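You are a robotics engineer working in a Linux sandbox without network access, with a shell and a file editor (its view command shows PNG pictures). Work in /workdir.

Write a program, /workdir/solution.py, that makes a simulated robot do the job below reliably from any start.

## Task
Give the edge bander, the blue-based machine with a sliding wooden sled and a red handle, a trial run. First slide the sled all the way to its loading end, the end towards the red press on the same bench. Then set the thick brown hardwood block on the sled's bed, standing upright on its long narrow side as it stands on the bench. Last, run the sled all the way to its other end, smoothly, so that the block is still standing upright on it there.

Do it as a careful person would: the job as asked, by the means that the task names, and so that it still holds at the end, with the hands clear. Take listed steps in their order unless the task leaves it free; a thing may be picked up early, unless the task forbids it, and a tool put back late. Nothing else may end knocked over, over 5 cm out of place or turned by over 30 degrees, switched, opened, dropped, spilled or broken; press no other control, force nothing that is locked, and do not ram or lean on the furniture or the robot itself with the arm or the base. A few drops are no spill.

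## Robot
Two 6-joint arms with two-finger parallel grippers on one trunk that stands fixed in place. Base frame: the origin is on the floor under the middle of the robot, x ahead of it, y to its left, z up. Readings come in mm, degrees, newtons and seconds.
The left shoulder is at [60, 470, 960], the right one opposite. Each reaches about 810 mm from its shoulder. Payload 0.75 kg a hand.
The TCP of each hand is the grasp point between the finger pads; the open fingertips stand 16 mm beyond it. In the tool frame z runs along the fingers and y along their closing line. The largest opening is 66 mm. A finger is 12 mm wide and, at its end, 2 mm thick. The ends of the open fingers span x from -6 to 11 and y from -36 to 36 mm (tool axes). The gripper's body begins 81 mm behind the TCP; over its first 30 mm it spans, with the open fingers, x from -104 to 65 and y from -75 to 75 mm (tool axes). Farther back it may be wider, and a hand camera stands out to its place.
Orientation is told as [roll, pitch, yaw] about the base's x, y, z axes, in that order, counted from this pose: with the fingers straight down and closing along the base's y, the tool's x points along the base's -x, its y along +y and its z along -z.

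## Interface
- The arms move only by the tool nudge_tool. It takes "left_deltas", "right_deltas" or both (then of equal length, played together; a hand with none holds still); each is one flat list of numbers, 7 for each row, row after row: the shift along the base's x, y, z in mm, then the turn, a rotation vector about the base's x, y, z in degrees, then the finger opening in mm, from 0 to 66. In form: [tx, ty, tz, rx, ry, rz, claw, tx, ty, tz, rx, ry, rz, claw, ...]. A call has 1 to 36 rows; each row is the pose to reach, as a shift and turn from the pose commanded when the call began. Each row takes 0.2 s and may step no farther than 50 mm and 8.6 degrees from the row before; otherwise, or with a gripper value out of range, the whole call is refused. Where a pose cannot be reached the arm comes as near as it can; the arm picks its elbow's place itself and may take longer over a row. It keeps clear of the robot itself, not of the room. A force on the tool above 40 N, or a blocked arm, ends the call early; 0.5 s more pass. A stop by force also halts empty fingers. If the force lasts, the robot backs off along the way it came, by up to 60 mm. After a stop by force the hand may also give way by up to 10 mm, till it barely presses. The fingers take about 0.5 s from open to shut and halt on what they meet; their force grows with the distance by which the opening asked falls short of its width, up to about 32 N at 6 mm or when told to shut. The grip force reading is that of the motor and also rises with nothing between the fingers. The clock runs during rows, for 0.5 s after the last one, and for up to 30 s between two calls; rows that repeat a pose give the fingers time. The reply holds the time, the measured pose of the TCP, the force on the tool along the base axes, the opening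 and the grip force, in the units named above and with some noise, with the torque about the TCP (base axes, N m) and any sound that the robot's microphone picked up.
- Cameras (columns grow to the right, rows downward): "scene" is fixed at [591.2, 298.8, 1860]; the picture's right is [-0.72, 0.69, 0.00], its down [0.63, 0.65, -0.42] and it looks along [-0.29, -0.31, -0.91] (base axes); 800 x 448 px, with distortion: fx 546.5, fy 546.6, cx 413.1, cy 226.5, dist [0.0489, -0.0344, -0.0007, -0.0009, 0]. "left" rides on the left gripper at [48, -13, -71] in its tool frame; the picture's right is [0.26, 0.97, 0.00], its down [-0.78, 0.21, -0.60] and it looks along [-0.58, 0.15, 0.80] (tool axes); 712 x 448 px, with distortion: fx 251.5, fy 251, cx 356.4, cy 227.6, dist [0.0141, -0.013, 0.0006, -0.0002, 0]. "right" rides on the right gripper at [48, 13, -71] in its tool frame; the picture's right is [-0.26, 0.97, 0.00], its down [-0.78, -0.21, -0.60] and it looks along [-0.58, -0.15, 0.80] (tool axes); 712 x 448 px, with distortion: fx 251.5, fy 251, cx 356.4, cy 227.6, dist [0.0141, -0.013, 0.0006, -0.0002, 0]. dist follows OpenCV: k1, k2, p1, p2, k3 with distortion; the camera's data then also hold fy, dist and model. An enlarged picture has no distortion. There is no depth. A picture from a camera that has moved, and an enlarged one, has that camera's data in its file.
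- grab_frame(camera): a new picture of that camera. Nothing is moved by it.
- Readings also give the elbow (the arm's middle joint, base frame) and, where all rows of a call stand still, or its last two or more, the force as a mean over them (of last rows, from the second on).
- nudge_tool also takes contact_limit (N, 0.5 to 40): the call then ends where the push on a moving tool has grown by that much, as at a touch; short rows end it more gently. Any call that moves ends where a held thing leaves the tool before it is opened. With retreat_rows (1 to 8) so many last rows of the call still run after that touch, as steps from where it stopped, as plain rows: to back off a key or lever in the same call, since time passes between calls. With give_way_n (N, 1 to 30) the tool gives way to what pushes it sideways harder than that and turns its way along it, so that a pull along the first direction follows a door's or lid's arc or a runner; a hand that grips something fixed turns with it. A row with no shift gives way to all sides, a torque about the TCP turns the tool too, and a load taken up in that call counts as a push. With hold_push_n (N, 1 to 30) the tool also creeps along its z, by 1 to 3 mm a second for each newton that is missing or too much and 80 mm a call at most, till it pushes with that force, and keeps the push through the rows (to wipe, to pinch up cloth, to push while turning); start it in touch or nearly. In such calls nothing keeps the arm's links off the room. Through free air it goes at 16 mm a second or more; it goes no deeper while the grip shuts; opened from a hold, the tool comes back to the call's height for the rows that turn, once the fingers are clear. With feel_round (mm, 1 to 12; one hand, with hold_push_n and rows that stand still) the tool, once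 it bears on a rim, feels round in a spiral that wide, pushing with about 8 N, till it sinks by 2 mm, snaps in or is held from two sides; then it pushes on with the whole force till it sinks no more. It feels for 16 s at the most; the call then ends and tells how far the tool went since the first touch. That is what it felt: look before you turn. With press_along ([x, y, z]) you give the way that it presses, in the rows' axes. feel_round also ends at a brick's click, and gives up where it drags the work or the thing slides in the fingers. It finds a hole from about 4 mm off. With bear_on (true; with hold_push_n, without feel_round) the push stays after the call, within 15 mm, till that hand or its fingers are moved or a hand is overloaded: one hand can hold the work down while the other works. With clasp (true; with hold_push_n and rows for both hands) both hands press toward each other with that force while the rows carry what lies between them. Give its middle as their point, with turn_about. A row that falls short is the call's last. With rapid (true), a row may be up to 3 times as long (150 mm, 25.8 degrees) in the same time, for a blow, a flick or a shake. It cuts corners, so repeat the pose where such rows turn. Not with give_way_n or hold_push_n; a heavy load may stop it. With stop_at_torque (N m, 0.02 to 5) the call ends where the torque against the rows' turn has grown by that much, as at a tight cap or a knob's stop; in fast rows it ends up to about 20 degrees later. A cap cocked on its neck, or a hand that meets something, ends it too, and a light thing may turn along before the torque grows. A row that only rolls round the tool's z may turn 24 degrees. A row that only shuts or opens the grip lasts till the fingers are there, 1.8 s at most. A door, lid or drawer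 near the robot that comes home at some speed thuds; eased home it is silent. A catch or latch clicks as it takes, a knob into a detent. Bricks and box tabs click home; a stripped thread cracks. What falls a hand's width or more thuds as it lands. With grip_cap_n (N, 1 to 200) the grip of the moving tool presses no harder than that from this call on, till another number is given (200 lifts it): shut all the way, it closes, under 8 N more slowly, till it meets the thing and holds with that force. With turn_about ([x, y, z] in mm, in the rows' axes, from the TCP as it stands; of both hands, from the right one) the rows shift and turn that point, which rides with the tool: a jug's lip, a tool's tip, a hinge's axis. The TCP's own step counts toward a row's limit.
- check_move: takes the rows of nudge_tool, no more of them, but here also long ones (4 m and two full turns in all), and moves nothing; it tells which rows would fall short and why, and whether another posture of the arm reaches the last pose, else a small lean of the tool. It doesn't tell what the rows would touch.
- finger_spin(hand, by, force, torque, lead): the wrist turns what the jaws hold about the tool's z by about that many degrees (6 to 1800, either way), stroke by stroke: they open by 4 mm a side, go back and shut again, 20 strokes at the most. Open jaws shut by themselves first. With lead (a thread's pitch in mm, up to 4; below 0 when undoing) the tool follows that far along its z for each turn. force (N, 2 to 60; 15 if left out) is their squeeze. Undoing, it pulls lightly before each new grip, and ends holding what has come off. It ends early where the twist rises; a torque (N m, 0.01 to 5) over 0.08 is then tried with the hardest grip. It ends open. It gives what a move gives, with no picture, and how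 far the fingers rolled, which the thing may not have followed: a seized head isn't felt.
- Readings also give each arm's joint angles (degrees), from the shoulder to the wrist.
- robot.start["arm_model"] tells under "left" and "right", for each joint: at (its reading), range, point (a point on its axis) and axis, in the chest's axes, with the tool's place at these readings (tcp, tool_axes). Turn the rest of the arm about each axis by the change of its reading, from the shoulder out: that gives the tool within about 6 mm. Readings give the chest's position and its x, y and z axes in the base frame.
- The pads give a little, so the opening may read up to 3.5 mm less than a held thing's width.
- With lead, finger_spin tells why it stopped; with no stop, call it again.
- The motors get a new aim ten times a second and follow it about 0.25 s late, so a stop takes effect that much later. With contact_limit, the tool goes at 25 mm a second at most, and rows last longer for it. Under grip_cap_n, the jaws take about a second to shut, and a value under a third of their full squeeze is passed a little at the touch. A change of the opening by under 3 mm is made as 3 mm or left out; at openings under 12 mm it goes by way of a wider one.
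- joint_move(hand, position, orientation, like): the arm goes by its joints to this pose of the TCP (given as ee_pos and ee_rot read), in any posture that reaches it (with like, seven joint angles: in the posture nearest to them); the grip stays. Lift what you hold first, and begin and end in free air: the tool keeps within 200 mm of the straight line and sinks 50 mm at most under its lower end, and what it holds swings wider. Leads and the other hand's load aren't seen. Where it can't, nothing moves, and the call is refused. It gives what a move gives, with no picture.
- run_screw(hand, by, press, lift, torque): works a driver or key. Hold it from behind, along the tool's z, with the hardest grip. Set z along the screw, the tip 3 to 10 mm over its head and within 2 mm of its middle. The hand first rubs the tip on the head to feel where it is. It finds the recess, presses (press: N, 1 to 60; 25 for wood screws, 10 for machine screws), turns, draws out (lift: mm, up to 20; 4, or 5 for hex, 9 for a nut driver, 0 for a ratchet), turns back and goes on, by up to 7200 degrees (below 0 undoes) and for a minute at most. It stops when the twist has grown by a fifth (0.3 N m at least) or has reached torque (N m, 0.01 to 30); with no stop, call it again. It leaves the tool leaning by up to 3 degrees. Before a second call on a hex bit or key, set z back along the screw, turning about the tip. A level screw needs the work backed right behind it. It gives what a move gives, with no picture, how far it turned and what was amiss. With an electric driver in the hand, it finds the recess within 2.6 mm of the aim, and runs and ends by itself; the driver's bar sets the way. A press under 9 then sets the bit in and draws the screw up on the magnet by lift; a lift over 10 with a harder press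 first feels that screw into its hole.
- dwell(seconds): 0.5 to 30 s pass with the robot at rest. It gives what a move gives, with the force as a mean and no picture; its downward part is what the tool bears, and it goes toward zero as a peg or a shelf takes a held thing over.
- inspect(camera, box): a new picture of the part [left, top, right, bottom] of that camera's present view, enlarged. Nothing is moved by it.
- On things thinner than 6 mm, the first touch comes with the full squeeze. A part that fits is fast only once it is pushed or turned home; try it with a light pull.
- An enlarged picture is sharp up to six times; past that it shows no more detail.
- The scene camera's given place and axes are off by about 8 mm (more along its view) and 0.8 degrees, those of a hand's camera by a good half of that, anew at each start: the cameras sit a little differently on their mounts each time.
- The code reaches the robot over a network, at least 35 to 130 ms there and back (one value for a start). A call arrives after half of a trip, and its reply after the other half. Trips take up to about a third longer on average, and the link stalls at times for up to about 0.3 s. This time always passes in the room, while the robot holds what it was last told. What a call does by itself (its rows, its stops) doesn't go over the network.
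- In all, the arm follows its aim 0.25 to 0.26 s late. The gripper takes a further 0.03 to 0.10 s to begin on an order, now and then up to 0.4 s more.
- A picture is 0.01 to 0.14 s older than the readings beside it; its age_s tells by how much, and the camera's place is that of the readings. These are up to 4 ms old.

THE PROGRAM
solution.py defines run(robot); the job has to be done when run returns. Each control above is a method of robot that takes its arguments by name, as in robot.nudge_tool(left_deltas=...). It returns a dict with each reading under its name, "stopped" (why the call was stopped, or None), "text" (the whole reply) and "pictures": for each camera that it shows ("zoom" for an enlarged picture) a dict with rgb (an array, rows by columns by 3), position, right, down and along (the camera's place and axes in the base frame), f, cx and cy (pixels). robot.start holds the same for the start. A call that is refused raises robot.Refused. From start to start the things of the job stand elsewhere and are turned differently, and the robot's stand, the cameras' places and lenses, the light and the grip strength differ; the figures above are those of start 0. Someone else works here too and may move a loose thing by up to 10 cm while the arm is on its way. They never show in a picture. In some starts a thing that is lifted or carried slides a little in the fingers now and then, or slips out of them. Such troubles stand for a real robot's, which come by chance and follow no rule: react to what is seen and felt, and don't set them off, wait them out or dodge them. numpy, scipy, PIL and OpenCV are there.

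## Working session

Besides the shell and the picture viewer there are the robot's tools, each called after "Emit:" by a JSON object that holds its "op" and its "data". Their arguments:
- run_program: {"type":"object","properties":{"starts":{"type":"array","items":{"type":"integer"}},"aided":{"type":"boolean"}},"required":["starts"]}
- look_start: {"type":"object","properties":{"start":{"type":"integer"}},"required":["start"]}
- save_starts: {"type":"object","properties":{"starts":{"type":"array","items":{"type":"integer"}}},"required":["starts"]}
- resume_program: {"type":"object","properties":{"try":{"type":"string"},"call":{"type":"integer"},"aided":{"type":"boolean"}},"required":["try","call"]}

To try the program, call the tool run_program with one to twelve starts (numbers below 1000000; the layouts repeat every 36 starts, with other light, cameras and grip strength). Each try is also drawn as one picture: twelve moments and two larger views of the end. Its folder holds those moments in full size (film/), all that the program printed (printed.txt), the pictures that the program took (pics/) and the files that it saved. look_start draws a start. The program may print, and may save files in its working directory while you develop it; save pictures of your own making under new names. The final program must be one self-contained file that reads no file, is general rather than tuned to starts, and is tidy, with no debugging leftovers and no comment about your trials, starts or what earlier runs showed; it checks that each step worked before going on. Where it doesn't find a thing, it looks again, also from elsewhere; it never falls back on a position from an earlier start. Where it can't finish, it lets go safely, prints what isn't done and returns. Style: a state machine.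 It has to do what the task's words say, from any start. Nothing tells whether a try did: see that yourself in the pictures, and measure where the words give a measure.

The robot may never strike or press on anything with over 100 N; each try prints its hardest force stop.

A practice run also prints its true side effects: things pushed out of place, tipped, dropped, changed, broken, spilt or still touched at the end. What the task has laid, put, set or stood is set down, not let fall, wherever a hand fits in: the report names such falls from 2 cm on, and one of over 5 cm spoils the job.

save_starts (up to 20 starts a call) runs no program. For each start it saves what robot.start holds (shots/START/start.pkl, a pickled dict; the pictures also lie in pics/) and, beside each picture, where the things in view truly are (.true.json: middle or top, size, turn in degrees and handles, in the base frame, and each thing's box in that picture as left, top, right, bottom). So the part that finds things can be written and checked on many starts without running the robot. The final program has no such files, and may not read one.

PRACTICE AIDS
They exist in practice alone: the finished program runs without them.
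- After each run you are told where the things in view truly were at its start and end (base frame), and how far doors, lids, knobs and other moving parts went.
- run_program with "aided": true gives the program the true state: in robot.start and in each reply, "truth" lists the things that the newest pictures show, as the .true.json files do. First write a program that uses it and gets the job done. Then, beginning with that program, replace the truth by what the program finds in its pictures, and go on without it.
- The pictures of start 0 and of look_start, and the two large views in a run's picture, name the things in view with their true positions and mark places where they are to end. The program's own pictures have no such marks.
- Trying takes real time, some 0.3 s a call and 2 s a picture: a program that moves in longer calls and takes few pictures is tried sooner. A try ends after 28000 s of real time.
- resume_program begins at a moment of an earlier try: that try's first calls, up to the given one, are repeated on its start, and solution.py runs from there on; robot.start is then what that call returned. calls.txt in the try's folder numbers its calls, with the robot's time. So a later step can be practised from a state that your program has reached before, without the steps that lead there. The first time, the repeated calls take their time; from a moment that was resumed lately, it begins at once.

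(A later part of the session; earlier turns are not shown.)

```bash
cd /workdir && cat src/p5_job.py
```

```text
# ---------------------------------------------------------------- the job

class State(Enum):
    FIND_MACHINE = auto()
    MEASURE_SLED = auto()
    FIND_PRESS = auto()
    GRIP_HANDLE = auto()
    SLIDE_SLED = auto()
    RELEASE_HANDLE = auto()
    WATCH_BED = auto()
    FIND_BLOCK = auto()
    APPROACH_BLOCK = auto()
    ALIGN_FINGERS = auto()
    GRIP_BLOCK = auto()
    CARRY_BLOCK = auto()
    LINE_UP_BLOCK = auto()
    SET_BLOCK = auto()
    RELEASE_BLOCK = auto()
    CHECK_LOAD = auto()
    CHECK_RESULT = auto()
    GIVE_UP = auto()
    DONE = auto()


MOST_VISITS = 8
FOUND, FOLLOWED = 0.68, 0.5
HANDLE_OPENING = 42.0
STEPS = ("the sled has not been slid to its loading end", "the block does not stand on the sled's bed",
         "the sled has not been run to its other end with the block standing on it")


class Job:
    """Each state is the method of its name, and returns the next state."""

    def __init__(self, robot):
        self.robot = robot
        readings = dict(robot.start)
        self.left, self.right = Arm(robot, "left", readings), Arm(robot, "right", readings)
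        self.shop = Workshop(self.left.chest)
        self.steps_done = 0
        self.press_side = None
        self.scene_eye = None
        self.stalled = False
        self.bumps = 0
        self.transfer = self.hold = self.load = None

    def run(self):
        state, visits = State.FIND_MACHINE, Counter()
        while state is not State.DONE:
            visits[state] += 1
            if visits[state] > MOST_VISITS:
                state = State.GIVE_UP
            try:
                state = getattr(self, state.name.lower())()
            except self.robot.Refused as refusal:
                print("A call was refused:", refusal)
                state = State.DONE if state is State.GIVE_UP else State.GIVE_UP
        print("Not done: " + "; ".join(STEPS[self.steps_done:]) + "." if self.steps_done < len(STEPS) else "Done.")

    # ------------------------------------------------------------ moving and looking

    def travel(self, arm, goal):
        stops = self.shop.route(arm, goal)
        return bool(stops) and arm.glide(stops)

    def park(self, arm):
        side = np.sign(arm.joints.shoulder[1])
        return self.travel(arm, Pose(arm.joints.shoulder + [210, -side * 40, 170], leaning(180, 0)))

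    def aim_camera(self, arm, target, side, rise, distance):
        """Brings a hand's camera to that side of the target, leaning the hand as reach and room allow."""
        for lean in np.array([0, 10, -10, 20]) + 66 - rise:
            goal = arm.viewpoint(target, side, rise, distance, lean)
            if arm.joints.reserve(goal) > REACH_RESERVE and self.travel(arm, goal):
                return True
        return False

    def scene(self):
        view = View(self.robot.grab_frame(camera="scene")["pictures"]["scene"])
        view.eye = self.scene_eye or view.eye
        return view

    def sled_end(self, side):
        return self.shop.machine * Pose(ALONG * TRAVEL * min(side, 0))

    # ------------------------------------------------------------ the machine and the press

    def machine_views(self):
        yield self.scene()
        self.park(self.left)
        self.park(self.right)
        yield self.scene()
        for arm, y in ((self.right, -150), (self.left, 150), (self.right, -450), (self.left, 450)):
            if self.travel(arm, self.shop.chest * Pose([330, y, 190], leaning(180, 20))):
                yield arm.look()
                self.park(arm)

    def find_machine(self):
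        for view in self.machine_views():
            sled = find_sled(view, self.shop.chest.p[2] + np.arange(-220, 81, 60))
            if merit(sled) > FOUND:
                view.eye = sled.eye
                machine = find_machine(view, sled.pose)
                if machine.quality > 0.4:
                    self.shop.sled, self.shop.machine = sled.pose, machine.pose
                    return State.MEASURE_SLED
        return State.GIVE_UP

    def measure_sled(self):
        change = self.see_sled(12) if self.hover_at_handle() else None
        if change is None:
            self.park(self.right)
            return State.FIND_MACHINE
        self.shop.machine = self.shop.machine.shifted(change)
        return State.GRIP_HANDLE if self.shop.press else State.FIND_PRESS

    def find_press(self):
        machine = self.shop.machine
        for arm, end, side in ((self.left, 1, 215), (self.left, 1, 245), (self.left, 1, 180), (self.right, -1, 145)):
            beyond = machine.out([110, FOOT_BOXES[0, (end + 1) // 2, 1] + end * 270, BENCH_Z + 75])
            if not self.aim_camera(arm, beyond, side, 38, 300):
                continue
            view = arm.look()
            red = red_on_bench(view, machine, end)
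            if len(red) > 100:
                self.press_side = end
                found = find_press(view, machine, red[np.argmin(machine.into(red)[:, :2].sum(1))])
                if merit(found) > FOLLOWED:
                    self.shop.press = Pose([*found.pose.p[:2], machine.p[2] + BENCH_Z], machine.R)
                    return State.GRIP_HANDLE
        return State.GIVE_UP

    # ------------------------------------------------------------ the sled

    def handle_grasp(self, back):
        """The tool across the handle's bar, leaning away from the machine, and drawn back by so much."""
        return self.shop.sled * Pose([0, -20, 4], turn(-20 * ALONG) @ leaning(270, 0)) * Pose(-UP * back)

    def see_sled(self, doubt):
        """Updates the sled's place from the right hand's camera; how far that moved it, or None."""
        view = self.right.look()
        if self.load:
            view = view.without(self.shop.sled * self.load, BLOCK_BOX)
        found = fit(view, sled_outline, self.shop.sled, eye_turn=3.5, shift=doubt)
        if merit(found) < FOLLOWED:
            return None
        change, self.shop.sled = found.pose.p - self.shop.sled.p, found.pose
        return change

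    def hover_at_handle(self):
        self.right.opening = HANDLE_OPENING
        goal = self.handle_grasp(115)
        return self.right.pose.apart(goal)[0] < 20 or self.travel(self.right, goal)

    def grip_handle(self):
        arm, self.stalled = self.right, False
        if not self.hover_at_handle() or not arm.glide([arm.with_lag(self.handle_grasp(55))], 60) or self.see_sled(5) is None:
            return State.RELEASE_HANDLE
        if not arm.glide([arm.with_lag(self.handle_grasp(0))], 60) or not arm.settle(self.handle_grasp(0), within=6):
            return State.RELEASE_HANDLE
        return State.SLIDE_SLED if 6 < arm.set_fingers(0) < 18 else State.RELEASE_HANDLE

    def slide_sled(self):
        arm, shop = self.right, self.shop
        side = self.press_side if self.steps_done == 0 else -self.press_side
        way, start = side * shop.machine.R[:, 1], arm.pose.p
        distance = (self.sled_end(side).p - shop.sled.p) @ way
        if distance > 8:
            arm.glide([arm.aim.shifted(way * (distance - 4))], 48)
        self.stalled = arm.creep(way, 30)
        shop.sled = shop.sled.shifted(way * ((arm.pose.p - start) @ way))
        shop.block = shop.sled * self.load if self.load else shop.block
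        return State.RELEASE_HANDLE

    def release_handle(self):
        arm, shop = self.right, self.shop
        arm.set_fingers(HANDLE_OPENING)
        arm.glide([arm.aim * Pose(-UP * 115)], 90)
        if self.see_sled((3, 10, 3)) is None:
            return State.FIND_MACHINE
        side = self.press_side if self.steps_done == 0 else -self.press_side
        short = side * shop.sled.into(self.sled_end(side).p)[1]
        if not self.stalled or short > 10:
            return State.GRIP_HANDLE
        if self.steps_done:
            return State.CHECK_RESULT
        shop.machine = shop.machine.shifted(shop.sled.p - self.sled_end(side).p)
        self.steps_done = 1
        return State.WATCH_BED

    def watch_bed(self):
        """Sets the right hand's camera beside the bed, and trues the scene camera on the sled."""
        self.aim_at_bed()
        found = fit(self.scene(), sled_outline, self.shop.sled, eye_shift=8, eye_turn=0.8)
        if merit(found) > FOLLOWED:
            self.scene_eye = found.eye
        return State.FIND_BLOCK

    def aim_at_bed(self):
        self.right.opening = OPEN
        return self.aim_camera(self.right, self.shop.sled.out([100, 10, 60]), 219, 32, 270)

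    # ------------------------------------------------------------ the block

    def block_views(self):
        yield self.scene()
        for y, side, rise in ((330, 190, 55), (300, 240, 50), (380, 140, 55), (80, 140, 50), (560, 180, 55)):
            if self.aim_camera(self.left, self.shop.machine.out([30, y, BENCH_Z + 40]), side, rise, 300):
                yield self.left.look()
        self.park(self.left)
        yield self.scene()

    def find_block(self):
        self.left.opening = OPEN
        for view in self.block_views():
            found = find_block(view, self.shop.machine)
            if merit(found) > FOUND:
                self.shop.block = found.pose
                return State.APPROACH_BLOCK
        return State.GIVE_UP

    def plan_transfer(self):
        plans = islice(self.shop.plans(self.left, 10 * self.bumps), 20)
        return next((way for way, stops in plans if self.left.can_follow(stops)), None)

    def see_block(self, expected):
        """The block as the left hand's camera shows it, and that camera's true turn from its reading."""
        view = self.left.look()
        found = fit(view, block_outline, expected, eye_turn=(3, 3, 0), shift=(10, 10, 5), spin=(0, 0, 4))
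        if merit(found) < FOUND:
            found = max(found, find_block(view, self.shop.machine, expected.p), key=merit)
        if merit(found) < FOUND - 0.1:
            return None, None
        flipped = found.pose.R[:, 0] @ expected.R[:, 0] < 0
        return found.pose * standing([0, 0, 0], 180 * flipped), found.eye.R @ view.eye.R.T

    def approach_block(self):
        self.transfer = self.plan_transfer()
        if self.transfer is None:
            return State.GIVE_UP
        block = self.transfer.block
        seen = self.travel(self.left, approach(block, self.transfer.grip)[0]) and self.see_block(block)[0]
        if not seen:
            return State.FIND_BLOCK
        self.shop.block = Pose([*seen.p[:2], block.p[2]], seen.R)
        mm, degrees = self.shop.block.apart(block)
        if mm > 18 or degrees > 10:
            return State.APPROACH_BLOCK
        self.transfer = self.transfer._replace(block=self.shop.block)
        return State.ALIGN_FINGERS

    def align_fingers(self):
        """Brings the open fingers just over the block, corrects by sight, and lowers them round it."""
        arm, block, bias = self.left, self.transfer.block, np.eye(3)

        def go_to(stage, speed):
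            goal = approach(block, self.transfer.grip)[stage]
            goal = Pose(goal.p, bias.T @ goal.R)
            moved = arm.glide([arm.with_lag(goal)], speed) and (stage < 2 or arm.settle(goal, within=6))
            self.bumps += not moved
            return moved

        for _ in range(3):
            seen, bias = self.see_block(block) if go_to(1, 100) else (None, None)
            if not seen or seen.apart(self.transfer.block)[0] > 35 or seen.apart(self.transfer.block)[1] > 12:
                break
            block, change = seen, seen.apart(block)[0]
            if change < 8:
                if not go_to(2, 50):
                    break
                self.hold = block.inverse() * arm.pose
                return State.GRIP_BLOCK
        arm.glide([arm.aim.shifted(UP * 70)], 60)
        return State.FIND_BLOCK

    def holds_block(self):
        return BLOCK[1] - 7 < self.left.reading("width") < BLOCK[1] + 5

    def grip_block(self):
        self.left.set_fingers(0)
        self.hold, self.shop.block = Pose(self.hold.p * [1, 0, 1], self.hold.R), None
        return State.CARRY_BLOCK if self.holds_block() else State.RELEASE_BLOCK

    def carry_block(self):
        arm = self.left
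        stops = [pose * self.hold for pose in self.transfer.carry]
        stops[0] = arm.pose.shifted(UP * (self.transfer.carry[0].p - self.transfer.block.p))
        for rising, legs in groupby(zip([arm.pose, *stops], stops), lambda leg: leg[1].p[2] > leg[0].p[2] + 20):
            ends = [end for _, end in legs]
            if rising:
                moved = arm.rise_to(ends[-1].p[2])
            else:
                moved = Path([arm.pose, *ends]).length < 20 or arm.glide([arm.with_lag(end) for end in ends], 110)
            if not moved or not self.holds_block():
                break
        else:
            return State.LINE_UP_BLOCK
        return State.SET_BLOCK if self.holds_block() else State.RELEASE_BLOCK

    def see_load(self, expected):
        """The block at or over the bed, as the watching camera or else the scene camera shows it."""
        for look, doubts in ((self.right.look, dict(eye_turn=3.5, eye_shift=3)), (self.scene, dict(eye_shift=3, eye_turn=0.3))):
            view = look()
            sled = fit(view.without(expected, BLOCK_BOX), sled_outline, self.shop.sled, **doubts)
            if merit(sled) > FOLLOWED:
                view.eye = sled.eye
                for shift, spin in ((7, 4), (14, (4, 12, 5))):
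                    found = fit(view, block_outline, expected, shift=shift, spin=spin)
                    if merit(found) > 0.58:
                        return found.pose
        return None

    def held_block(self):
        """Where the block in the fingers is (over the bed, by sight), and how far over its target."""
        block, target = self.left.pose * self.hold.inverse(), self.transfer.target
        if self.on_bed(target, 5):
            block = self.see_load(block) or block
            self.hold = block.inverse() * self.left.pose
        return block, block.out(BLOCK_CORNERS)[:, 2].min() - target.out(BLOCK_CORNERS)[:, 2].min()

    def line_up_block(self):
        arm, target = self.left, self.transfer.target
        block, gap = self.held_block()
        shift, swing = (target.p - block.p) * [1, 1, 0], azimuth(target.R.T @ block.R[:, 0])
        if np.linalg.norm(shift) > 8 or abs(swing) > 5:
            arm.glide([Pose(arm.aim.p + shift + UP * max(0, 35 - gap), turn(-UP * swing) @ arm.aim.R)], 40)
        return State.SET_BLOCK if self.holds_block() else State.RELEASE_BLOCK

    def set_block(self):
        arm = self.left
        gap = self.held_block()[1]
        for _ in range(3):
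            if gap > 15:
                arm.glide([arm.aim.shifted(-UP * (gap - 10))], 40)
            stalled = arm.creep(-UP, 30)
            if not self.holds_block():
                return State.RELEASE_BLOCK
            self.shop.block, gap = self.held_block()
            if stalled and gap < 5:
                break
        return State.RELEASE_BLOCK

    def release_block(self):
        arm = self.left
        arm.set_fingers(OPEN)
        back = unit(arm.pose.R[:, 0] * [1, 1, 0])
        arm.glide([arm.aim.shifted(back * 35 + UP * 80)], 60)
        self.hold = None
        return State.CHECK_LOAD if self.shop.block and self.on_bed(self.shop.block, 20) else State.FIND_BLOCK

    def on_bed(self, block, slack):
        """Whether the block stands upright on the free part of the bed."""
        foot = self.shop.sled.into(block.out(BLOCK_CORNERS[BLOCK_CORNERS[:, 2] < 0]))
        inside = np.all(box_distance(foot[:, :2], FREE_BED) < slack)
        return inside and np.all(np.abs(foot[:, 2] - BED_Z) < slack) and tilt_of(block) < 2 * slack

    def check_load(self):
        self.park(self.left)
        seen = self.see_load(self.shop.block)
        if not seen or not self.on_bed(seen, 6):
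            return State.FIND_BLOCK
        self.shop.block, self.load = seen, self.shop.sled.inverse() * seen
        self.steps_done = 2
        return State.GRIP_HANDLE

    # ------------------------------------------------------------ the end

    def check_result(self):
        self.aim_at_bed()
        seen = self.see_load(self.shop.sled * self.load)
        self.steps_done = 3 if seen and self.on_bed(seen, 6) else 1
        self.park(self.right)
        return State.DONE

    def give_up(self):
        if self.hold and self.holds_block():
            self.left.creep(-UP, 160)
        for arm, opening in ((self.left, OPEN), (self.right, HANDLE_OPENING)):
            if arm.opening < opening:
                arm.set_fingers(opening)
                arm.glide([arm.aim.shifted(UP * 90)], 60)
            self.park(arm)
        return State.DONE


def run(robot):
    Job(robot).run()
```

```bash
cd /workdir && cat dev/debug.py dev/carry.py dev/dv2.py dev/t_plan.py dev/t_mc.py dev/tile.py; ls runs | tail -30
```

```text
# ================================================================ DEBUG LAYER
import pickle as _pk, time as _tm, sys as _sys, traceback as _tb
np.set_printoptions(precision=1, suppress=True, linewidth=220)
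import builtins as _bi
_log = open("log.txt", "w", buffering=1)
def print(*a):
    _bi.print(*a, file=_log)
    t = str(a[0])
    if not t.startswith(("   ", "==")) or t.startswith(("   !!", "   plan")): _bi.print(" ".join(map(str, a))[:110])
class _D: n = 0; truth = {}; last = None; job = None; clock = 0
def _note(rep):
    T = rep.get("truth")
    if T:
        for t in (T.get("things", T) if isinstance(T, dict) else T): _D.truth[t["name"]] = t
class _Spy:
    def __init__(s, r): s.r = r; s.start = r.start; s.Refused = r.Refused; _note(r.start)
    def __getattr__(s, name):
        def call(**kw):
            rep = getattr(s.r, name)(**kw); _note(rep)
            if name == "check_move" and "short" in rep["text"]: print("   check:", rep["text"][:260])
            if name == "nudge_tool":
                _D.clock = rep["clock"]
                extra = [l for l in rep["text"].split("\n") if ":" not in l[:24] or "sound" in l.lower() or "heard" in l.lower()]
                if rep["stopped"] or any(w in rep["text"].lower() for w in ("sound", "heard", "thud", "short", "left the")): print("   !!", f"t={rep['clock']:.0f}", rep["stopped"], "|", [e for e in extra if "joints allow" not in e and e != rep["stopped"]])
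            if name == "grab_frame":
                _D.n += 1; _D.last = f"{_D.n:02d}{kw['camera']}"
                b = _D.truth.get("hardwood block"); sl = _D.truth.get("bander sled")
                print(f"   pic {_D.last}", f"TRUE block {b['centre']} yaw {b['yaw']} tilt {b['tilt']}" if b else "", f"sled {sl['handles'][0]} s={sl['now']}" if sl else "")
                j = _D.job
                _pk.dump(dict(pic=rep["pictures"][kw["camera"]], cam=kw["camera"], truth=dict(_D.truth), widths={a.name: float(a.reading("width")) for a in (j.left, j.right)},
                              mounts={a.name: [(m.p, m.R) for m in (a.told_mount, a.mount)] for a in (j.left, j.right)},
                              shop={k: (v.p, v.R) for k, v in vars(j.shop).items() if isinstance(v, Pose)}), open(f"v{_D.last}.pkl", "wb"))
            return rep
        return call
_play = Arm.play
def _play2(s, poses):
    ok = _play(s, poses); p = s.pose
    print(f"   t={_D.clock:.1f} {s.name[0].upper()} n={len(poses)} p={p.p} lag={p.p-poses[-1].p} r={turn_vector(p.R@poses[-1].R.T)} F={s.reading('contact_force')} w={s.reading('width')} g={s.reading('gripper_force')} q={np.rint(s.angles).astype(int)}" + ("" if ok else " FAILED"))
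    return ok
Arm.play = _play2
_fit = fit
def fit(view, outline, pose, **d):
    f = _fit(view, outline, pose, **d)
    who = _sys._getframe(1).f_code.co_name
    if f.pose is None: print("   fit", outline.__name__, who, "none"); return f
    print(f"   fit {outline.__name__[:-8]} [{who}] q={f.quality:.2f} sh={f.share:.2f} p={f.pose.p} yaw={azimuth(f.pose.R[:,0]):.1f} tilt={tilt_of(f.pose):.1f} d={f.pose.p-pose.p} eye={turn_vector(f.eye.R@view.eye.R.T)}")
    if outline is not finger_outline and (who != "<listcomp>" or merit(f) > .5):
        im = np.ascontiguousarray(view.rgb[:, :, ::-1]).copy(); im[view.hidden > 0] //= 2
        for u in view.pixels(f.eye.into(f.pose.out(outline(f.pose.into(f.eye.p))[0][:, 0]))): cv2.circle(im, (int(u[0] * 4), int(u[1] * 4)), 4, (0, 255, 0), -1, cv2.LINE_AA, 2)
        cv2.imwrite(f"f{_D.last or '00'}_{outline.__name__[:-8]}.jpg", im)
    return f
def _wrap(name):
    m = getattr(Job, name)
    def w(s):
        print(f"== {name.upper()} t={_D.clock:.1f}"); r = m(s)
        if name == "find_press" and s.shop.press: print("   press", s.shop.press.p, "in machine", s.shop.machine.into(s.shop.press.p))
        return r
    setattr(Job, name, w)
for _s in State:
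    if _s is not State.DONE: _wrap(_s.name.lower())
_plan = Job.plan_transfer
def _plan2(s):
    x = _plan(s)
    print("   plan", x and f"a={azimuth(x.block.R[:,0])%360:.0f} lean {180-tilt_of(x.grip):.0f} tgt {s.shop.machine.into(x.target.p)} gate {s.shop.machine.into(x.carry[-3].p)} g{x.grip.p[[0,2]]}")
    return x
Job.plan_transfer = _plan2
def run(robot):
    _D.job = Job(_Spy(robot)); _D.job.run()
import sys,re
for d in sys.argv[1:]:
    o=''; on=False; last=None
    for l in open(d+'/log.txt'):
        if l.startswith('=='):
            n=l.split()[1]
            if n in('FIND_BLOCK',): on=True
            if n=='GRIP_HANDLE': on=False
            if on: o+=' |'+n[:4]
        if not on: continue
        if '!!' in l: o+=' !!'+('SLIP' if 'left the tool' in l else '')
        m=re.search(r' L n=.*? p=\[(.*?)\] lag=\[(.*?)\]',l)
        if m and n[:4] in('CARR','LINE','SET_'): o+=' %.0f/%.0f'%(float(m[1].split()[2]),float(m[2].split()[2]))
        m=re.search(r'TRUE block \[(.*?)\] yaw (\S+) tilt (\d+)',l)
        if m and n[:4] in('LINE','SET_','CHEC'): o+=' <T%.0f t%s'%(float(m[1].split(',')[2])-952.5,m[3])
        if m and n[:4] in('FIND','APPR','ALIG') and m[0]!=last: o+=' B(%s|%s|%s)'%(m[1].replace('.0','').replace(' ',''),m[2][:-2],m[3]); last=m[0]
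        m=re.search(r'fit block.* q=(\S+).*p=\[(.*?)\].*tilt=(\S+) d=\[(.*?)\]',l)
        if m and n[:4] in('LINE','SET_','CHEC'): o+=' S%.0f q%s>'%(float(m[2].split()[2])-952.5,m[1][2:])
        if m and n[:4] in('APPR','ALIG'): o+=' d%.0fq%s'%(sum(float(x)**2 for x in m[4].replace('-',' -').split())**.5,m[1][2:])
    print(d[5:],o)
import sys,pickle,json,time,glob,os
sys.path.insert(0,'/workdir/dev')
exec(''.join(open(f).read() for f in sorted(glob.glob('/workdir/src/p*.py'))))
from tile import tile
from base import rpy2R
np.set_printoptions(precision=1,suppress=True,linewidth=200)
def tr(s):
    th={}
    for c in ['scene','left','right']:
        for t in json.load(open(f'/workdir/shots/{s}/pics/000_{c}.true.json'))['things']: th.setdefault(t['name'],t)
    return th
def start(s): return pickle.load(open(f'/workdir/shots/{s}/start.pkl','rb'))
def hand0(r,h):
    v=View(r['pictures'][h]); T=Pose(r[h+'_ee_pos'],rpy2R(r[h+'_ee_rot']))
    m=T.inverse()*fit(v,finger_outline,T,eye_shift=5,eye_turn=.5).eye; v.ride(T,m,66); return v
def drawbox(im,v,eye,pose,box,col=(255,255,0),k=1):
    box=np.array(box,float)
    for ax in range(3):
        i,j=(ax+1)%3,(ax+2)%3
        for si in(0,1):
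            for sj in(0,1):
                P=np.zeros((12,3));P[:,ax]=np.linspace(box[0,ax],box[1,ax],12);P[:,i]=box[si,i];P[:,j]=box[sj,j]
                L=eye.into(pose.out(P)); L=L[L[:,2]>10]
                if len(L)>1: cv2.polylines(im,[np.int32((v.pixels(L)*k+(k-1)/2)*16)],False,col,1,cv2.LINE_AA,4)
def load(f):
    d=pickle.load(open(f,'rb')); v=View(d['pic']); c=d['cam']
    if c!='scene':
        told,m=[Pose(*x) for x in d['mounts'][c]]; v.ride(v.eye*told.inverse(),m,d['widths'][c])
    v.truth=d['truth']; v.shop={k:Pose(*x) for k,x in d['shop'].items()}
    if 'bander sled' in v.truth: v.S=Pose(v.truth['bander sled']['handles'][0])
    if 'hardwood block' in v.truth: b=v.truth['hardwood block']; v.B=standing(b['centre'],b['yaw'])
    return v
def dots(im,v,eye,pose,outline,k=1,col=(0,255,0)):
    for u in v.pixels(eye.into(pose.out(outline(pose.into(eye.p))[0][:,0]))): cv2.circle(im,(int((u[0]*k+(k-1)/2)*4),int((u[1]*k+(k-1)/2)*4)),5,col,-1,cv2.LINE_AA,2)
def big(v,k): return cv2.resize(v.rgb[:,:,::-1],None,fx=k,fy=k,interpolation=cv2.INTER_CUBIC).copy()
from dv2 import *
def setup(s):
    r=start(s); th=tr(s); H=np.array(th['bander sled']['handles'][0]); B=th['hardwood block']
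    a=Arm(None,'left',dict(r)); w=Workshop(a.chest); w.machine=w.sled=Pose(H+[0,120,0]); w.press=Pose(H+[94,565,-66]); w.block=standing(B['centre'],B['yaw'])
    return a,w
def d(a,w,x):
    if x is None: return 'NONE'
    x,stops=x
    ang=w.arm_room(a,[a.pose,*stops[:2]],a.angles)[1]
    room,q=w.arm_room(a,stops[1:],ang)
    return f" a={azimuth(x.block.R[:,0])%360:.0f} lean {180-tilt_of(x.grip):.0f} g{x.grip.p[[0,2]]} tgt {w.machine.into(x.target.p)[:2]} gate {w.machine.into(x.carry[-3].p)} n{len(x.carry)} room {room:.0f}"
if __name__=='__main__':
  for s in map(int,sys.argv[1:]):
    a,w=setup(s); t=time.time(); x=next(w.plans(a),None)
    print(f"{s:2d} H{w.machine.p[:2]} B{w.machine.into(w.block.p)[:2]} yaw {azimuth(w.block.R[:,0])%180:.0f} {time.time()-t:.1f}s",d(a,w,x))
    if x and x[0].target.p[2]<900:
        w.block=x[0].target; print('      then',d(a,w,next(w.plans(a),None)))
from t_plan import *
rng=np.random.default_rng(int(sys.argv[1])); n=0
while n<int(sys.argv[2]):
    s=rng.integers(36); a,w=setup(s)
    w.block=standing(w.block.p+heading(rng.uniform(0,360))*rng.uniform(30,100),azimuth(w.block.R[:,0])+rng.uniform(-30,30))
    P=w.block.out(BLOCK_POINTS)
    if w.distances(P).min()<10 or w.machine.into(P)[:,0].min()<-110: continue
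    n+=1; t=time.time(); x=next(w.plans(a),None)
    print(f"{s:2d} H{w.machine.p[:2]} B{w.machine.into(w.block.p)[:2]} yaw {azimuth(w.block.R[:,0])%180:.0f} gap {w.distances(P).min():.0f} {time.time()-t:.1f}s",d(a,w,x),flush=True)
import sys,cv2,numpy as np
def tile(files,out,cols=2,w=712,h=448,labels=None):
    ims=[]
    for i,f in enumerate(files):
        im=cv2.imread(f) if isinstance(f,str) else f
        im=cv2.resize(im,(w,h),interpolation=cv2.INTER_AREA)
        lab=labels[i] if labels else (f[-24:] if isinstance(f,str) else '')
        cv2.putText(im,lab,(4,16),0,0.55,(0,255,255),1); ims.append(im)
    while len(ims)%cols: ims.append(np.zeros_like(ims[0]))
    cv2.imwrite(out,np.vstack([np.hstack(ims[i:i+cols]) for i in range(0,len(ims),cols)]))
if __name__=='__main__': tile(sys.argv[3:],sys.argv[1],int(sys.argv[2]))
008_start1
008_start11
008_start19
008_start23
008_start26
008_start8
009_start13
009_start14
009_start19
009_start2
009_start25
009_start26
009_start3
009_start4
009_start5
009_start6
009_start7
009_start9
010_start108
010_start123
010_start124
010_start125
010_start126
010_start128
010_start129
010_start130
010_start132
010_start135
010_start136
010_start137
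```

```bash
cd /workdir && python3 dev/carry.py runs/010* runs/009*; grep -n "fit block\|plan\|== " runs/010_start135/log.txt | sed -n 1,80p | cut -c1-200
```

```text
010_start108  |FIND B(315,347,892|91|0) |APPR d6q99 |ALIG d9q98 d1q97 |GRIP |CARR 950/-6 947/-3 1022/-14 1026/-10 |LINE <T18 t4 S13 q84> |SET_ <T18 t4 S12 q84> 1023/-9 1022/-7 1019/-7 1016/-7 1012/-8 1011/-7 1010/-5 1010/-2 <T2 t3 S-3 q80> |RELE |CHEC <T0 t0 S-4 q92>
010_start123  |FIND B(425,283,892|-115|0) |APPR d4q90 |ALIG d4q83 |GRIP |CARR 932/-13 946/-13 956/-4 963/4 1019/-9 1024/-6 |LINE <T54 t5 S48 q80> |SET_ <T54 t5 S48 q78> 993/-0 991/0 988/1 984/-0 980/-1 979/0 976/0 974/1 972/2 972/5 972/8 <T2 t5 S-4 q81> |RELE |CHEC <T0 t0 S-5 q95>
010_start124  |FIND B(353,387,892|-104|0) |APPR d10q95 |ALIG d9q80 d1q82 |GRIP |CARR 947/-11 940/-12 1030/-17 1027/-12 |LINE <T54 t3 S48 q73> |SET_ <T54 t3 S48 q73> 993/-7 990/-6 987/-7 983/-7 981/-7 979/-6 975/-6 974/-4 974/-2 974/1 <T2 t2 S-3 q80> |RELE |CHEC <T0 t0 S-5 q90>
010_start125  |FIND B(412,398,892|86|0) |APPR d4q93 |ALIG d3q85 |GRIP |CARR 936/-12 946/-12 !!SLIP 958/7 |RELE |FIND B(410,361,892|-3|0) |APPR d2q98 |ALIG d4q91 |GRIP |CARR 939/-12 958/-2 1026/-14 1031/-10 |LINE <T60 t2 S59 q71> |SET_ <T60 t2 S58 q71> 988/-7 982/-10 981/-8 979/-6 978/-5 976/-3 976/-1 <T2 t2 S0 q81> |RELE |CHEC <T0 t0 S-1 q86>
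010_start126  |FIND B(436,246,892|-96|0) |APPR d9q68 |ALIG d12q95 d2q96 |GRIP |CARR 920/-18 937/-18 952/-7 962/3 1015/-12 1025/-6 |LINE <T50 t7 S45 q76> 1026/-6 |SET_ <T50 t7 S45 q72> 994/-12 991/-12 985/-15 981/-16 979/-15 976/-15 976/-12 976/-9 <T2 t3 S-4 q76> |RELE |CHEC <T0 t0 S-4 q91>
010_start128  |FIND B(345,304,892|126|0) |APPR d1q00 |ALIG d7q97 |GRIP |CARR 938/-4 950/2 1022/-11 1026/-8 |LINE <T62 t3 S60 q75> |SET_ <T62 t3 S61 q74> 984/-2 980/-2 978/-2 975/-2 971/-3 968/-3 968/0 966/1 965/3 <T2 t2 S-1 q78> |RELE |CHEC <T0 t0 S-2 q83>
010_start129  |FIND B(426,357,892|-59|0) |APPR d22q70 |APPR d21q00 |APPR d22q65 d4q00 d3q00 d10q00 |ALIG d23q99 d3q79 |GRIP |CARR 928/-8 948/-1 1013/-18 1022/-17 1025/-11 |LINE <T70 t1 S66 q79> 1008/-28 |SET_ <T52 t1 S48 q77> 979/-21 976/-21 974/-20 973/-18 972/-16 971/-14 <T16 t0 S13 q80> 969/-13 968/-11 965/-11 964/-9 964/-6 963/-4 <T8 t1 S5 q81> |RELE |CHEC <T0 t0 S-5 q91>
010_start130  |FIND B(396,312,892|109|0) |APPR d11q96 |ALIG d7q84 |GRIP |CARR 942/-5 954/2 1023/-12 1030/-6 |LINE <T24 t1 S23 q81> 1045/-7 |SET_ <T38 t1 S37 q79> 1019/-10 1016/-10 1012/-10 1009/-11 1007/-10 1007/-7 1007/-4 <T0 t0 S-0 q81> |RELE |CHEC <T0 t0 S-1 q84>
010_start132  |FIND B(515,278,892|58|0) |APPR d6q93 |ALIG d4q95 |GRIP |CARR 920/-23 946/-19 946/-15 960/-2 1014/-23 1027/-22 1039/-7 |LINE <T28 t8 S28 q81> 1041/-23 |SET_ <T30 t9 S30 q82> 1041/-17 1039/-16 1033/-19 1026/-23 1024/-22 1022/-21 1019/-21 1016/-21 1013/-21 1011/-20 1011/-17 1011/-14 <T2 t5 S2 q88> |RELE |CHEC <T0 t0 S-0 q94>
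010_start135  |FIND B(484,183,892|177|0) |APPR d7q00 |ALIG d23q70 d18q80 |FIND |APPR d7q99 |ALIG d17q63 d4q46 d4q33 d10q51 d24q81 |FIND |APPR d8q99 |ALIG d13q80 d11q65 d10q57 d13q56 d3q33 d11q20 d6q54 d18q52 d26q70 |FIND |APPR d7q99 |ALIG d12q81 d10q64 d7q58 d11q52 d13q32 d3q06 d26q62 d18q50 d18q52 |FIND |APPR d8q00 |ALIG d21q71 d12q90 d7q70 |GRIP |CARR !!SLIP 1000/-31 |RELE |FIND B(478,174,892|173|0) |APPR d7q92 |ALIG d10q79 d12q63 d4q51 d6q62 d36q45 d11q62 d3q57 d16q57 d2q28 |FIND |APPR d7q93 |ALIG d11q80 d14q62 d8q64 d3q50 d4q46 d15q65 d9q32 d8q63 d5q51 |FIND |APPR d7q94 |ALIG d19q69 d16q76 d23q48 d29q55 d21q46 d16q38 |GIVE
010_start136  |FIND B(423,299,892|151|0) |APPR d3q96 |ALIG d13q82 d11q84 d2q85 |GRIP |CARR 929/-18 939/-17 950/-4 1014/-19 1026/-10 |LINE <T78 t6 S75 q78> 1024/-12 |SET_ <T78 t5 S74 q73> 971/-7 968/-6 965/-6 960/-8 959/-6 956/-6 952/-7 952/-4 950/-3 950/-1 <T2 t3 S-2 q79> |RELE |CHEC <T0 t0 S-4 q94>
010_start137  |FIND B(363,397,892|26|0) |APPR d11q96 |ALIG d18q95 d1q99 |GRIP |CARR 1019/-5 1017/-10 |LINE <T40 t4 S37 q77> 1008/-20 |SET_ <T30 t5 S29 q86> 997/-18 995/-16 993/-16 992/-14 989/-14 987/-13 984/-12 982/-12 982/-9 980/-8 979/-6 <T4 t4 S1 q84> |RELE |CHEC <T0 t0 S-3 q88>
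009_start13  |FIND B(413,278,892|-110|0) |APPR d2q97 d4q89 |GRIP |CARR 921/-17 941/-17 944/-14 1004/-20 1017/-11 1004/-17 |SET_ <T40 t3 S36 q77> 974/-38 992/-42 <T28 t1 S24 q82> 978/2 977/4 976/6 971/4 970/6 966/6 965/7 964/9 964/12 |RELE |CHEC <T0 t0 S-4 q90>
009_start14  |FIND B(405,151,892|-130|0) |APPR d11q96 d5q84 |GRIP |CARR 918/-20 945/-21 953/-14 1004/-21 1021/-11 1015/-6 |SET_ <T34 t4 S31 q81> 981/-37 1006/-42 <T28 t3 S24 q73> 992/1 990/2 990/6 986/4 985/6 986/10 985/12 |RELE |CHEC <T0 t0 S-4 q86>
009_start19  |FIND B(456,380,892|-75|0) |APPR d8q00 d6q99 |GRIP |CARR 992/-18 1017/-18 1016/-20 1026/-10 1017/-10 |SET_ <T42 t3 S42 q76> 1007/-10 <T32 t1 S33 q78> 987/-10 984/-10 984/-7 979/-9 976/-8 975/-7 975/-4 |RELE |CHEC <T0 t0 S1 q80>
009_start2  |FIND B(447,218,892|-176|0) |APPR d11q00 d12q89 |GRIP |CARR 986/-15 1011/-15 1019/-7 999/-20 1022/-8 988/-31 1035/-7 985/-33 1030/-14 999/-27 |SET_ <T18 t3 S16 q80> !! 984/-53 !! 981/-30 <T0 t0 S-2 q85> 981/-12 981/-24 985/-31 987/-37 985/-36 981/-37 981/-34 981/-31 981/-28 |RELE |CHEC <T0 t0 S-3 q93>
009_start25  |FIND B(413,305,892|102|0) |APPR d4q85 d2q86 |GRIP |CARR 939/-14 955/-13 968/0 955/1 |SET_ 952/2 933/5 930/5 928/6 925/6 923/7 920/7 919/8 917/10 917/13 |RELE |FIND B(376,170,892|92|0) |APPR d5q99 d4q94 |GRIP |CARR 991/-13 1013/-12 1012/-12 |SET_ <T44 t1 S42 q77> 1004/-10 <T34 t1 S34 q81> 977/-15 976/-21 977/-26 978/-30 979/-26 975/-27 974/-25 |RELE |CHEC <T0 t0 S-1 q92>
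009_start26  |FIND B(507,290,892|-61|0) |APPR d6q99 d3q99 |GRIP |CARR 941/-8 947/-19 960/-17 964/-10 |SET_ 954/-10 945/1 939/7 931/4 930/6 927/6 925/7 923/8 923/11 922/13 |RELE |FIND B(427,224,892|-85|0) |APPR d7q00 d3q99 |GRIP |CARR 923/-14 947/-12 957/-1 997/-16 1012/-16 1019/-9 |SET_ <T54 t4 S51 q67> 997/-10 <T32 t0 S31 q80> 967/-19 967/-28 968/-37 !! 968/-46 968/3 967/6 967/8 |RELE |CHEC <T0 t0 S-2 q85>
009_start3  |FIND B(311,168,892|-83|0) |APPR d3q96 d7q99 |GRIP |CARR 932/-8 949/-9 961/2 1003/-11 1016/-12 1023/-6 |SET_ <T44 t1 S42 q72> 992/-26 1002/-36 1013/-35 <T36 t1 S36 q85> 991/-32 988/-32 988/-29 983/-30 982/-29 981/-27 980/-24 |RELE |CHEC <T0 t0 S-1 q90>
009_start4  |FIND B(349,234,892|-80|0) |APPR d10q00 d18q67 d17q39 d29q67 d29q66 |FIND |APPR d10q99 d20q89 |APPR d21q94 |APPR d4q89 d21q84 |APPR d18q86 d18q97 |APPR d20q87 |APPR d3q89 d13q80 |GRIP |CARR 936/-7 952/-9 965/2 993/-16 1010/-16 1019/-8 1013/-6 |SET_ <T30 t6 S26 q83> 1015/-7 <T32 t3 S28 q80> 998/-5 997/-3 992/-5 990/-4 988/-3 986/-2 984/-1 984/2 984/4 |RELE |CHEC <T0 t0 S-4 q86>
009_start5  |FIND B(351,260,892|-99|0) |APPR d9q00 d12q98 |GRIP |CARR 929/-7 944/-7 948/-5 1005/-12 1018/-6 |SET_ <T58 t4 S56 q69> 966/-33 989/-38 <T30 t1 S30 q80> 975/-33 972/-32 971/-30 969/-30 965/-30 963/-30 962/-27 962/-24 |RELE |CHEC <T0 t0 S-1 q87>
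009_start6  |FIND B(458,280,892|92|0) |APPR d3q87 d2q93 |GRIP |CARR 915/-17 938/-19 943/-15 1005/-18 1018/-9 1008/-9 |SET_ <T40 t0 S33 q77> !! 973/-38 971/-32 !! 976/-59 <T6 t2 S1 q77> 970/-12 971/-23 975/-30 983/-28 979/-29 978/-28 978/-24 976/-24 |RELE |CHEC <T0 t0 S-6 q94>
009_start7  |FIND B(325,176,892|83|0) |APPR d10q98 d5q00 |GRIP |CARR 926/-12 946/-12 951/-8 1006/-14 1019/-8 |SET_ <T50 t2 S50 q77> 1000/-9 <T32 t1 S32 q81> 969/-19 970/-30 972/-37 977/-40 979/5 978/7 976/7 |RELE |CHEC <T0 t0 S-1 q92>
009_start9  |FIND B(411,216,892|72|0) |APPR d7q98 d16q76 |GRIP |CARR 924/-14 944/-15 950/-10 1007/-15 1017/-11 |SET_ <T36 t5 S33 q83> 1013/-12 <T32 t2 S29 q88> 996/-9 996/-6 994/-6 989/-7 988/-5 983/-7 983/-4 982/-2 982/1 |RELE |CHEC <T0 t0 S-2 q80>
3:== FIND_MACHINE t=0.0
8:== MEASURE_SLED t=0.0
13:== FIND_PRESS t=8.3
18:== GRIP_HANDLE t=12.3
24:== SLIDE_SLED t=19.6
30:== RELEASE_HANDLE t=29.1
35:== WATCH_BED t=33.4
39:== FIND_BLOCK t=37.0
41:   fit block [find_block] q=0.94 sh=1.00 p=[480.2 188.6 888.9] yaw=-3.4 tilt=0.0 d=[ 0.9  2.4 -5.2] eye=[0. 0. 0.]
42:   fit block [find_block] q=0.94 sh=1.00 p=[480.2 188.6 888.8] yaw=-3.4 tilt=0.0 d=[ 0.9  2.2 -5.2] eye=[0. 0. 0.]
43:   fit block [find_block] q=0.33 sh=1.00 p=[681.6 156.7 894. ] yaw=0.1 tilt=0.0 d=[-1.7 -0.2 -0. ] eye=[0. 0. 0.]
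44:== APPROACH_BLOCK t=37.0
45:   plan a=177 lean 60 tgt [106.   18.   36.5] gate [106.   18.   86.5] g[15.  18.5]
48:   fit block [see_block] q=1.00 sh=0.85 p=[483.4 181.9 888.7] yaw=174.9 tilt=0.0 d=[ 3.2 -6.7 -0.2] eye=[ 1.8 -1.6  0. ]
49:== ALIGN_FINGERS t=42.9
52:   fit block [see_block] q=0.70 sh=0.74 p=[492.4 194.4 906.4] yaw=177.3 tilt=0.0 d=[ 8.9 12.5 17.5] eye=[  2.3 -11.3  -0. ]
55:   fit block [see_block] q=0.80 sh=0.79 p=[506.7 193.5 917.3] yaw=175.2 tilt=0.0 d=[14.3 -0.9 11. ] eye=[  0.3 -13.5   0. ]
57:== FIND_BLOCK t=52.5
59:   fit block [find_block] q=0.87 sh=1.00 p=[480.2 188.6 889. ] yaw=-3.5 tilt=0.0 d=[ 0.9  2.5 -5. ] eye=[0. 0. 0.]
60:   fit block [find_block] q=0.87 sh=1.00 p=[480.2 188.6 889. ] yaw=-3.5 tilt=0.0 d=[ 0.9  2.3 -5. ] eye=[0. 0. 0.]
61:   fit block [find_block] q=0.32 sh=1.00 p=[681.3 156.7 893.9] yaw=0.1 tilt=0.0 d=[-2.  -0.1 -0.2] eye=[0. 0. 0.]
62:== APPROACH_BLOCK t=52.5
63:   plan a=177 lean 60 tgt [106.   18.   36.5] gate [106.   18.   86.5] g[15.  18.5]
66:   fit block [see_block] q=0.99 sh=0.87 p=[483.8 182.1 888.6] yaw=174.8 tilt=0.0 d=[ 3.6 -6.5 -0.4] eye=[ 1.9 -1.7 -0. ]
67:== ALIGN_FINGERS t=58.4
70:   fit block [see_block] q=0.63 sh=0.73 p=[492.6 192.1 899.7] yaw=176.2 tilt=0.0 d=[ 8.8 10.  10.6] eye=[-0.9 -8.3  0. ]
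71:   fit block [find_block] q=0.46 sh=0.56 p=[470.8 171.  893.8] yaw=81.2 tilt=0.0 d=[-2.5 -3.2 -0.2] eye=[ 1.  -1.2  0. ]
72:   fit block [find_block] q=0.33 sh=0.61 p=[476.4 255.2 894.4] yaw=88.5 tilt=0.0 d=[-2.7  3.   0.4] eye=[ 2.4  0.5 -0. ]
73:   fit block [find_block] q=0.51 sh=0.78 p=[527.2 187.5 898.9] yaw=177.1 tilt=0.0 d=[-6.1  7.   4.9] eye=[-2.3 -8.6  0. ]
76:   fit block [see_block] q=0.81 sh=0.80 p=[513.2 190.6 911.6] yaw=172.6 tilt=0.0 d=[20.6 -1.5 11.9] eye=[ -2.4 -13.1   0. ]
78:== FIND_BLOCK t=70.4
80:   fit block [find_block] q=0.86 sh=1.00 p=[480.2 188.5 889.7] yaw=-3.5 tilt=0.0 d=[ 0.9  2.3 -4.4] eye=[0. 0. 0.]
81:   fit block [find_block] q=0.86 sh=1.00 p=[480.2 188.5 889.7] yaw=-3.5 tilt=0.0 d=[ 0.9  2.1 -4.4] eye=[0. 0. 0.]
82:   fit block [find_block] q=0.30 sh=1.00 p=[707.7 156.8 894. ] yaw=0.2 tilt=0.0 d=[ 0.4 -0.  -0.1] eye=[0. 0. 0.]
83:== APPROACH_BLOCK t=70.4
84:   plan a=177 lean 60 tgt [106.   18.   36.5] gate [106.   18.   86.5] g[15.  18.5]
87:   fit block [see_block] q=0.99 sh=0.87 p=[483.6 181.8 888.8] yaw=174.8 tilt=0.0 d=[ 3.3 -6.7 -0.9] eye=[ 1.7 -1.6 -0. ]
88:== ALIGN_FINGERS t=76.2
91:   fit block [see_block] q=0.80 sh=0.68 p=[493.9 189.4 889. ] yaw=179.1 tilt=0.0 d=[10.4  7.6 -0.7] eye=[-0.2 -4.   0. ]
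94:   fit block [see_block] q=0.65 sh=0.74 p=[498.2 190.1 898.7] yaw=176.7 tilt=0.0 d=[4.2 0.7 9.7] eye=[-0.2 -8.3 -0. ]
95:   fit block [find_block] q=0.57 sh=0.58 p=[470.6 169.6 894.3] yaw=87.7 tilt=0.0 d=[-8.7 -4.8  0.2] eye=[-0.1 -1.4 -0. ]
96:   fit block [find_block] q=0.56 sh=0.58 p=[468.1 168.  894.8] yaw=87.5 tilt=0.0 d=[-11.1  -6.3   0.7] eye=[-0.  -1.4  0. ]
97:   fit block [find_block] q=0.33 sh=0.51 p=[469.4 248.4 895.5] yaw=117.3 tilt=0.0 d=[2.3 2.  1.4] eye=[ 1.  -3.2 -0. ]
100:   fit block [see_block] q=0.20 sh=0.71 p=[497.9 179.4 900.3] yaw=177.8 tilt=0.0 d=[ -0.2 -10.7   1.5] eye=[ 0.7 -1.6 -0. ]
101:   fit block [find_block] q=0.54 sh=0.70 p=[600.3  91.  891.7] yaw=0.4 tilt=0.0 d=[ 0.9 -5.7 -2.4] eye=[-0.2 -0.7  0. ]
102:   fit block [find_block] q=0.52 sh=0.93 p=[579.6 179.5 898.7] yaw=174.8 tilt=0.0 d=[-1.7 17.   4.7] eye=[-4.1 -9.7 -0. ]
103:   fit block [find_block] q=0.70 sh=0.63 p=[480.1 188.2 888.5] yaw=-2.2 tilt=0.0 d=[24.8 -4.1 -5.5] eye=[ 0.4 -3.6 -0. ]
105:== FIND_BLOCK t=94.2
107:   fit block [find_block] q=0.85 sh=1.00 p=[480.3 188.5 889.5] yaw=-3.5 tilt=0.0 d=[ 0.9  2.3 -4.5] eye=[0. 0. 0.]
108:   fit block [find_block] q=0.42 sh=1.00 p=[479.1 157.8 891.9] yaw=-0.3 tilt=0.0 d=[ -0.2 -28.5  -2.1] eye=[0. 0. 0.]
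109:   fit block [find_block] q=0.29 sh=1.00 p=[706.8 156.8 893.9] yaw=0.2 tilt=0.0 d=[-0.4 -0.  -0.1] eye=[0. 0. 0.]
110:== APPROACH_BLOCK t=94.2
111:   plan a=177 lean 60 tgt [106.   18.   36.5] gate [106.   18.   86.5] g[15.  18.5]
114:   fit block [see_block] q=0.99 sh=0.87 p=[482.9 182.  887.9] yaw=174.8 tilt=0.0 d=[ 2.7 -6.5 -1.6] eye=[ 1.8 -1.3 -0. ]
115:== ALIGN_FINGERS t=99.5
118:   fit block [see_block] q=0.81 sh=0.67 p=[493.1 188.9 889. ] yaw=178.9 tilt=0.0 d=[10.2  6.9 -0.6] eye=[-0.5 -3.9 -0. ]
121:   fit block [see_block] q=0.64 sh=0.74 p=[495.8 190.  898.9] yaw=176.9 tilt=0.0 d=[2.7 1.  9.9] eye=[-0.4 -8.5  0. ]
122:   fit block [find_block] q=0.58 sh=0.54 p=[461.7 163.9 895.4] yaw=86.8 tilt=0.0 d=[-5.6 -4.3  1.3] eye=[ 0.1 -1.6  0. ]
123:   fit block [find_block] q=0.52 sh=0.57 p=[463.4 164.1 895.3] yaw=87.6 tilt=0.0 d=[-9.9 -4.3  1.3] eye=[-0.  -1.8  0. ]
124:   fit block [find_block] q=0.32 sh=0.57 p=[480.5 247.1 893.9] yaw=115.9 tilt=0.0 d=[13.4  0.8 -0.2] eye=[ 0.1 -3.6  0. ]
127:   fit block [see_block] q=0.06 sh=0.72 p=[495.1 187.3 899. ] yaw=176.4 tilt=0.0 d=[-0.7 -2.6  0. ] eye=[ 0.2  0.3 -0. ]
128:   fit block [find_block] q=0.62 sh=0.63 p=[480.5 189.7 888.9] yaw=-2.4 tilt=0.0 d=[25.2 -2.5 -5.2] eye=[ 2.4 -3.3  0. ]
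129:   fit block [find_block] q=0.50 sh=0.91 p=[572.4 180.1 898.4] yaw=174.4 tilt=0.0 d=[-2.9 17.4  4.4] eye=[-3.7 -9.3  0. ]
130:   fit block [find_block] q=0.52 sh=0.90 p=[571.6 180.1 898.3] yaw=174.4 tilt=0.0 d=[-3.7 17.6  4.3] eye=[-3.8 -9.2 -0. ]
132:== FIND_BLOCK t=116.9
134:   fit block [find_block] q=0.84 sh=1.00 p=[480.3 188.4 889.8] yaw=-3.5 tilt=0.0 d=[ 1.   2.2 -4.2] eye=[0. 0. 0.]
135:   fit block [find_block] q=0.84 sh=1.00 p=[480.3 188.4 889.8] yaw=-3.5 tilt=0.0 d=[ 1.   2.  -4.2] eye=[0. 0. 0.]
136:   fit block [find_block] q=0.29 sh=1.00 p=[705.5 156.8 893.9] yaw=0.2 tilt=0.0 d=[-1.7 -0.  -0.2] eye=[0. 0. 0.]
137:== APPROACH_BLOCK t=116.9
138:   plan a=177 lean 60 tgt [106.   18.   36.5] gate [106.   18.   86.5] g[15.  18.5]
141:   fit block [see_block] q=1.00 sh=0.87 p=[484.  181.6 889.1] yaw=174.8 tilt=0.0 d=[ 3.6 -6.8 -0.7] eye=[ 1.6 -1.7  0. ]
142:== ALIGN_FINGERS t=122.7
145:   fit block [see_block] q=0.71 sh=0.75 p=[497.2 189.2 904.1] yaw=176.0 tilt=0.0 d=[13.3  7.6 14.3] eye=[ -4.3 -12.4  -0. ]
148:   fit block [see_block] q=0.90 sh=0.63 p=[492.5 184.8 893.9] yaw=178.0 tilt=0.0 d=[ -4.8  -4.4 -10.2] eye=[-0.1 -6.   0. ]
151:   fit block [see_block] q=0.70 sh=0.66 p=[498.7 183.3 895.5] yaw=178.9 tilt=0.0 d=[ 6.2 -1.5  1.5] eye=[ 0.6 -4.5  0. ]
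153:== GRIP_BLOCK t=135.1
155:== CARRY_BLOCK t=136.6
158:== RELEASE_BLOCK t=139.7
161:== FIND_BLOCK t=144.4
163:   fit block [find_block] q=0.85 sh=1.00 p=[474.5 178.8 889.5] yaw=173.0 tilt=0.0 d=[ 1.1  4.4 -4.6] eye=[0. 0. 0.]
```

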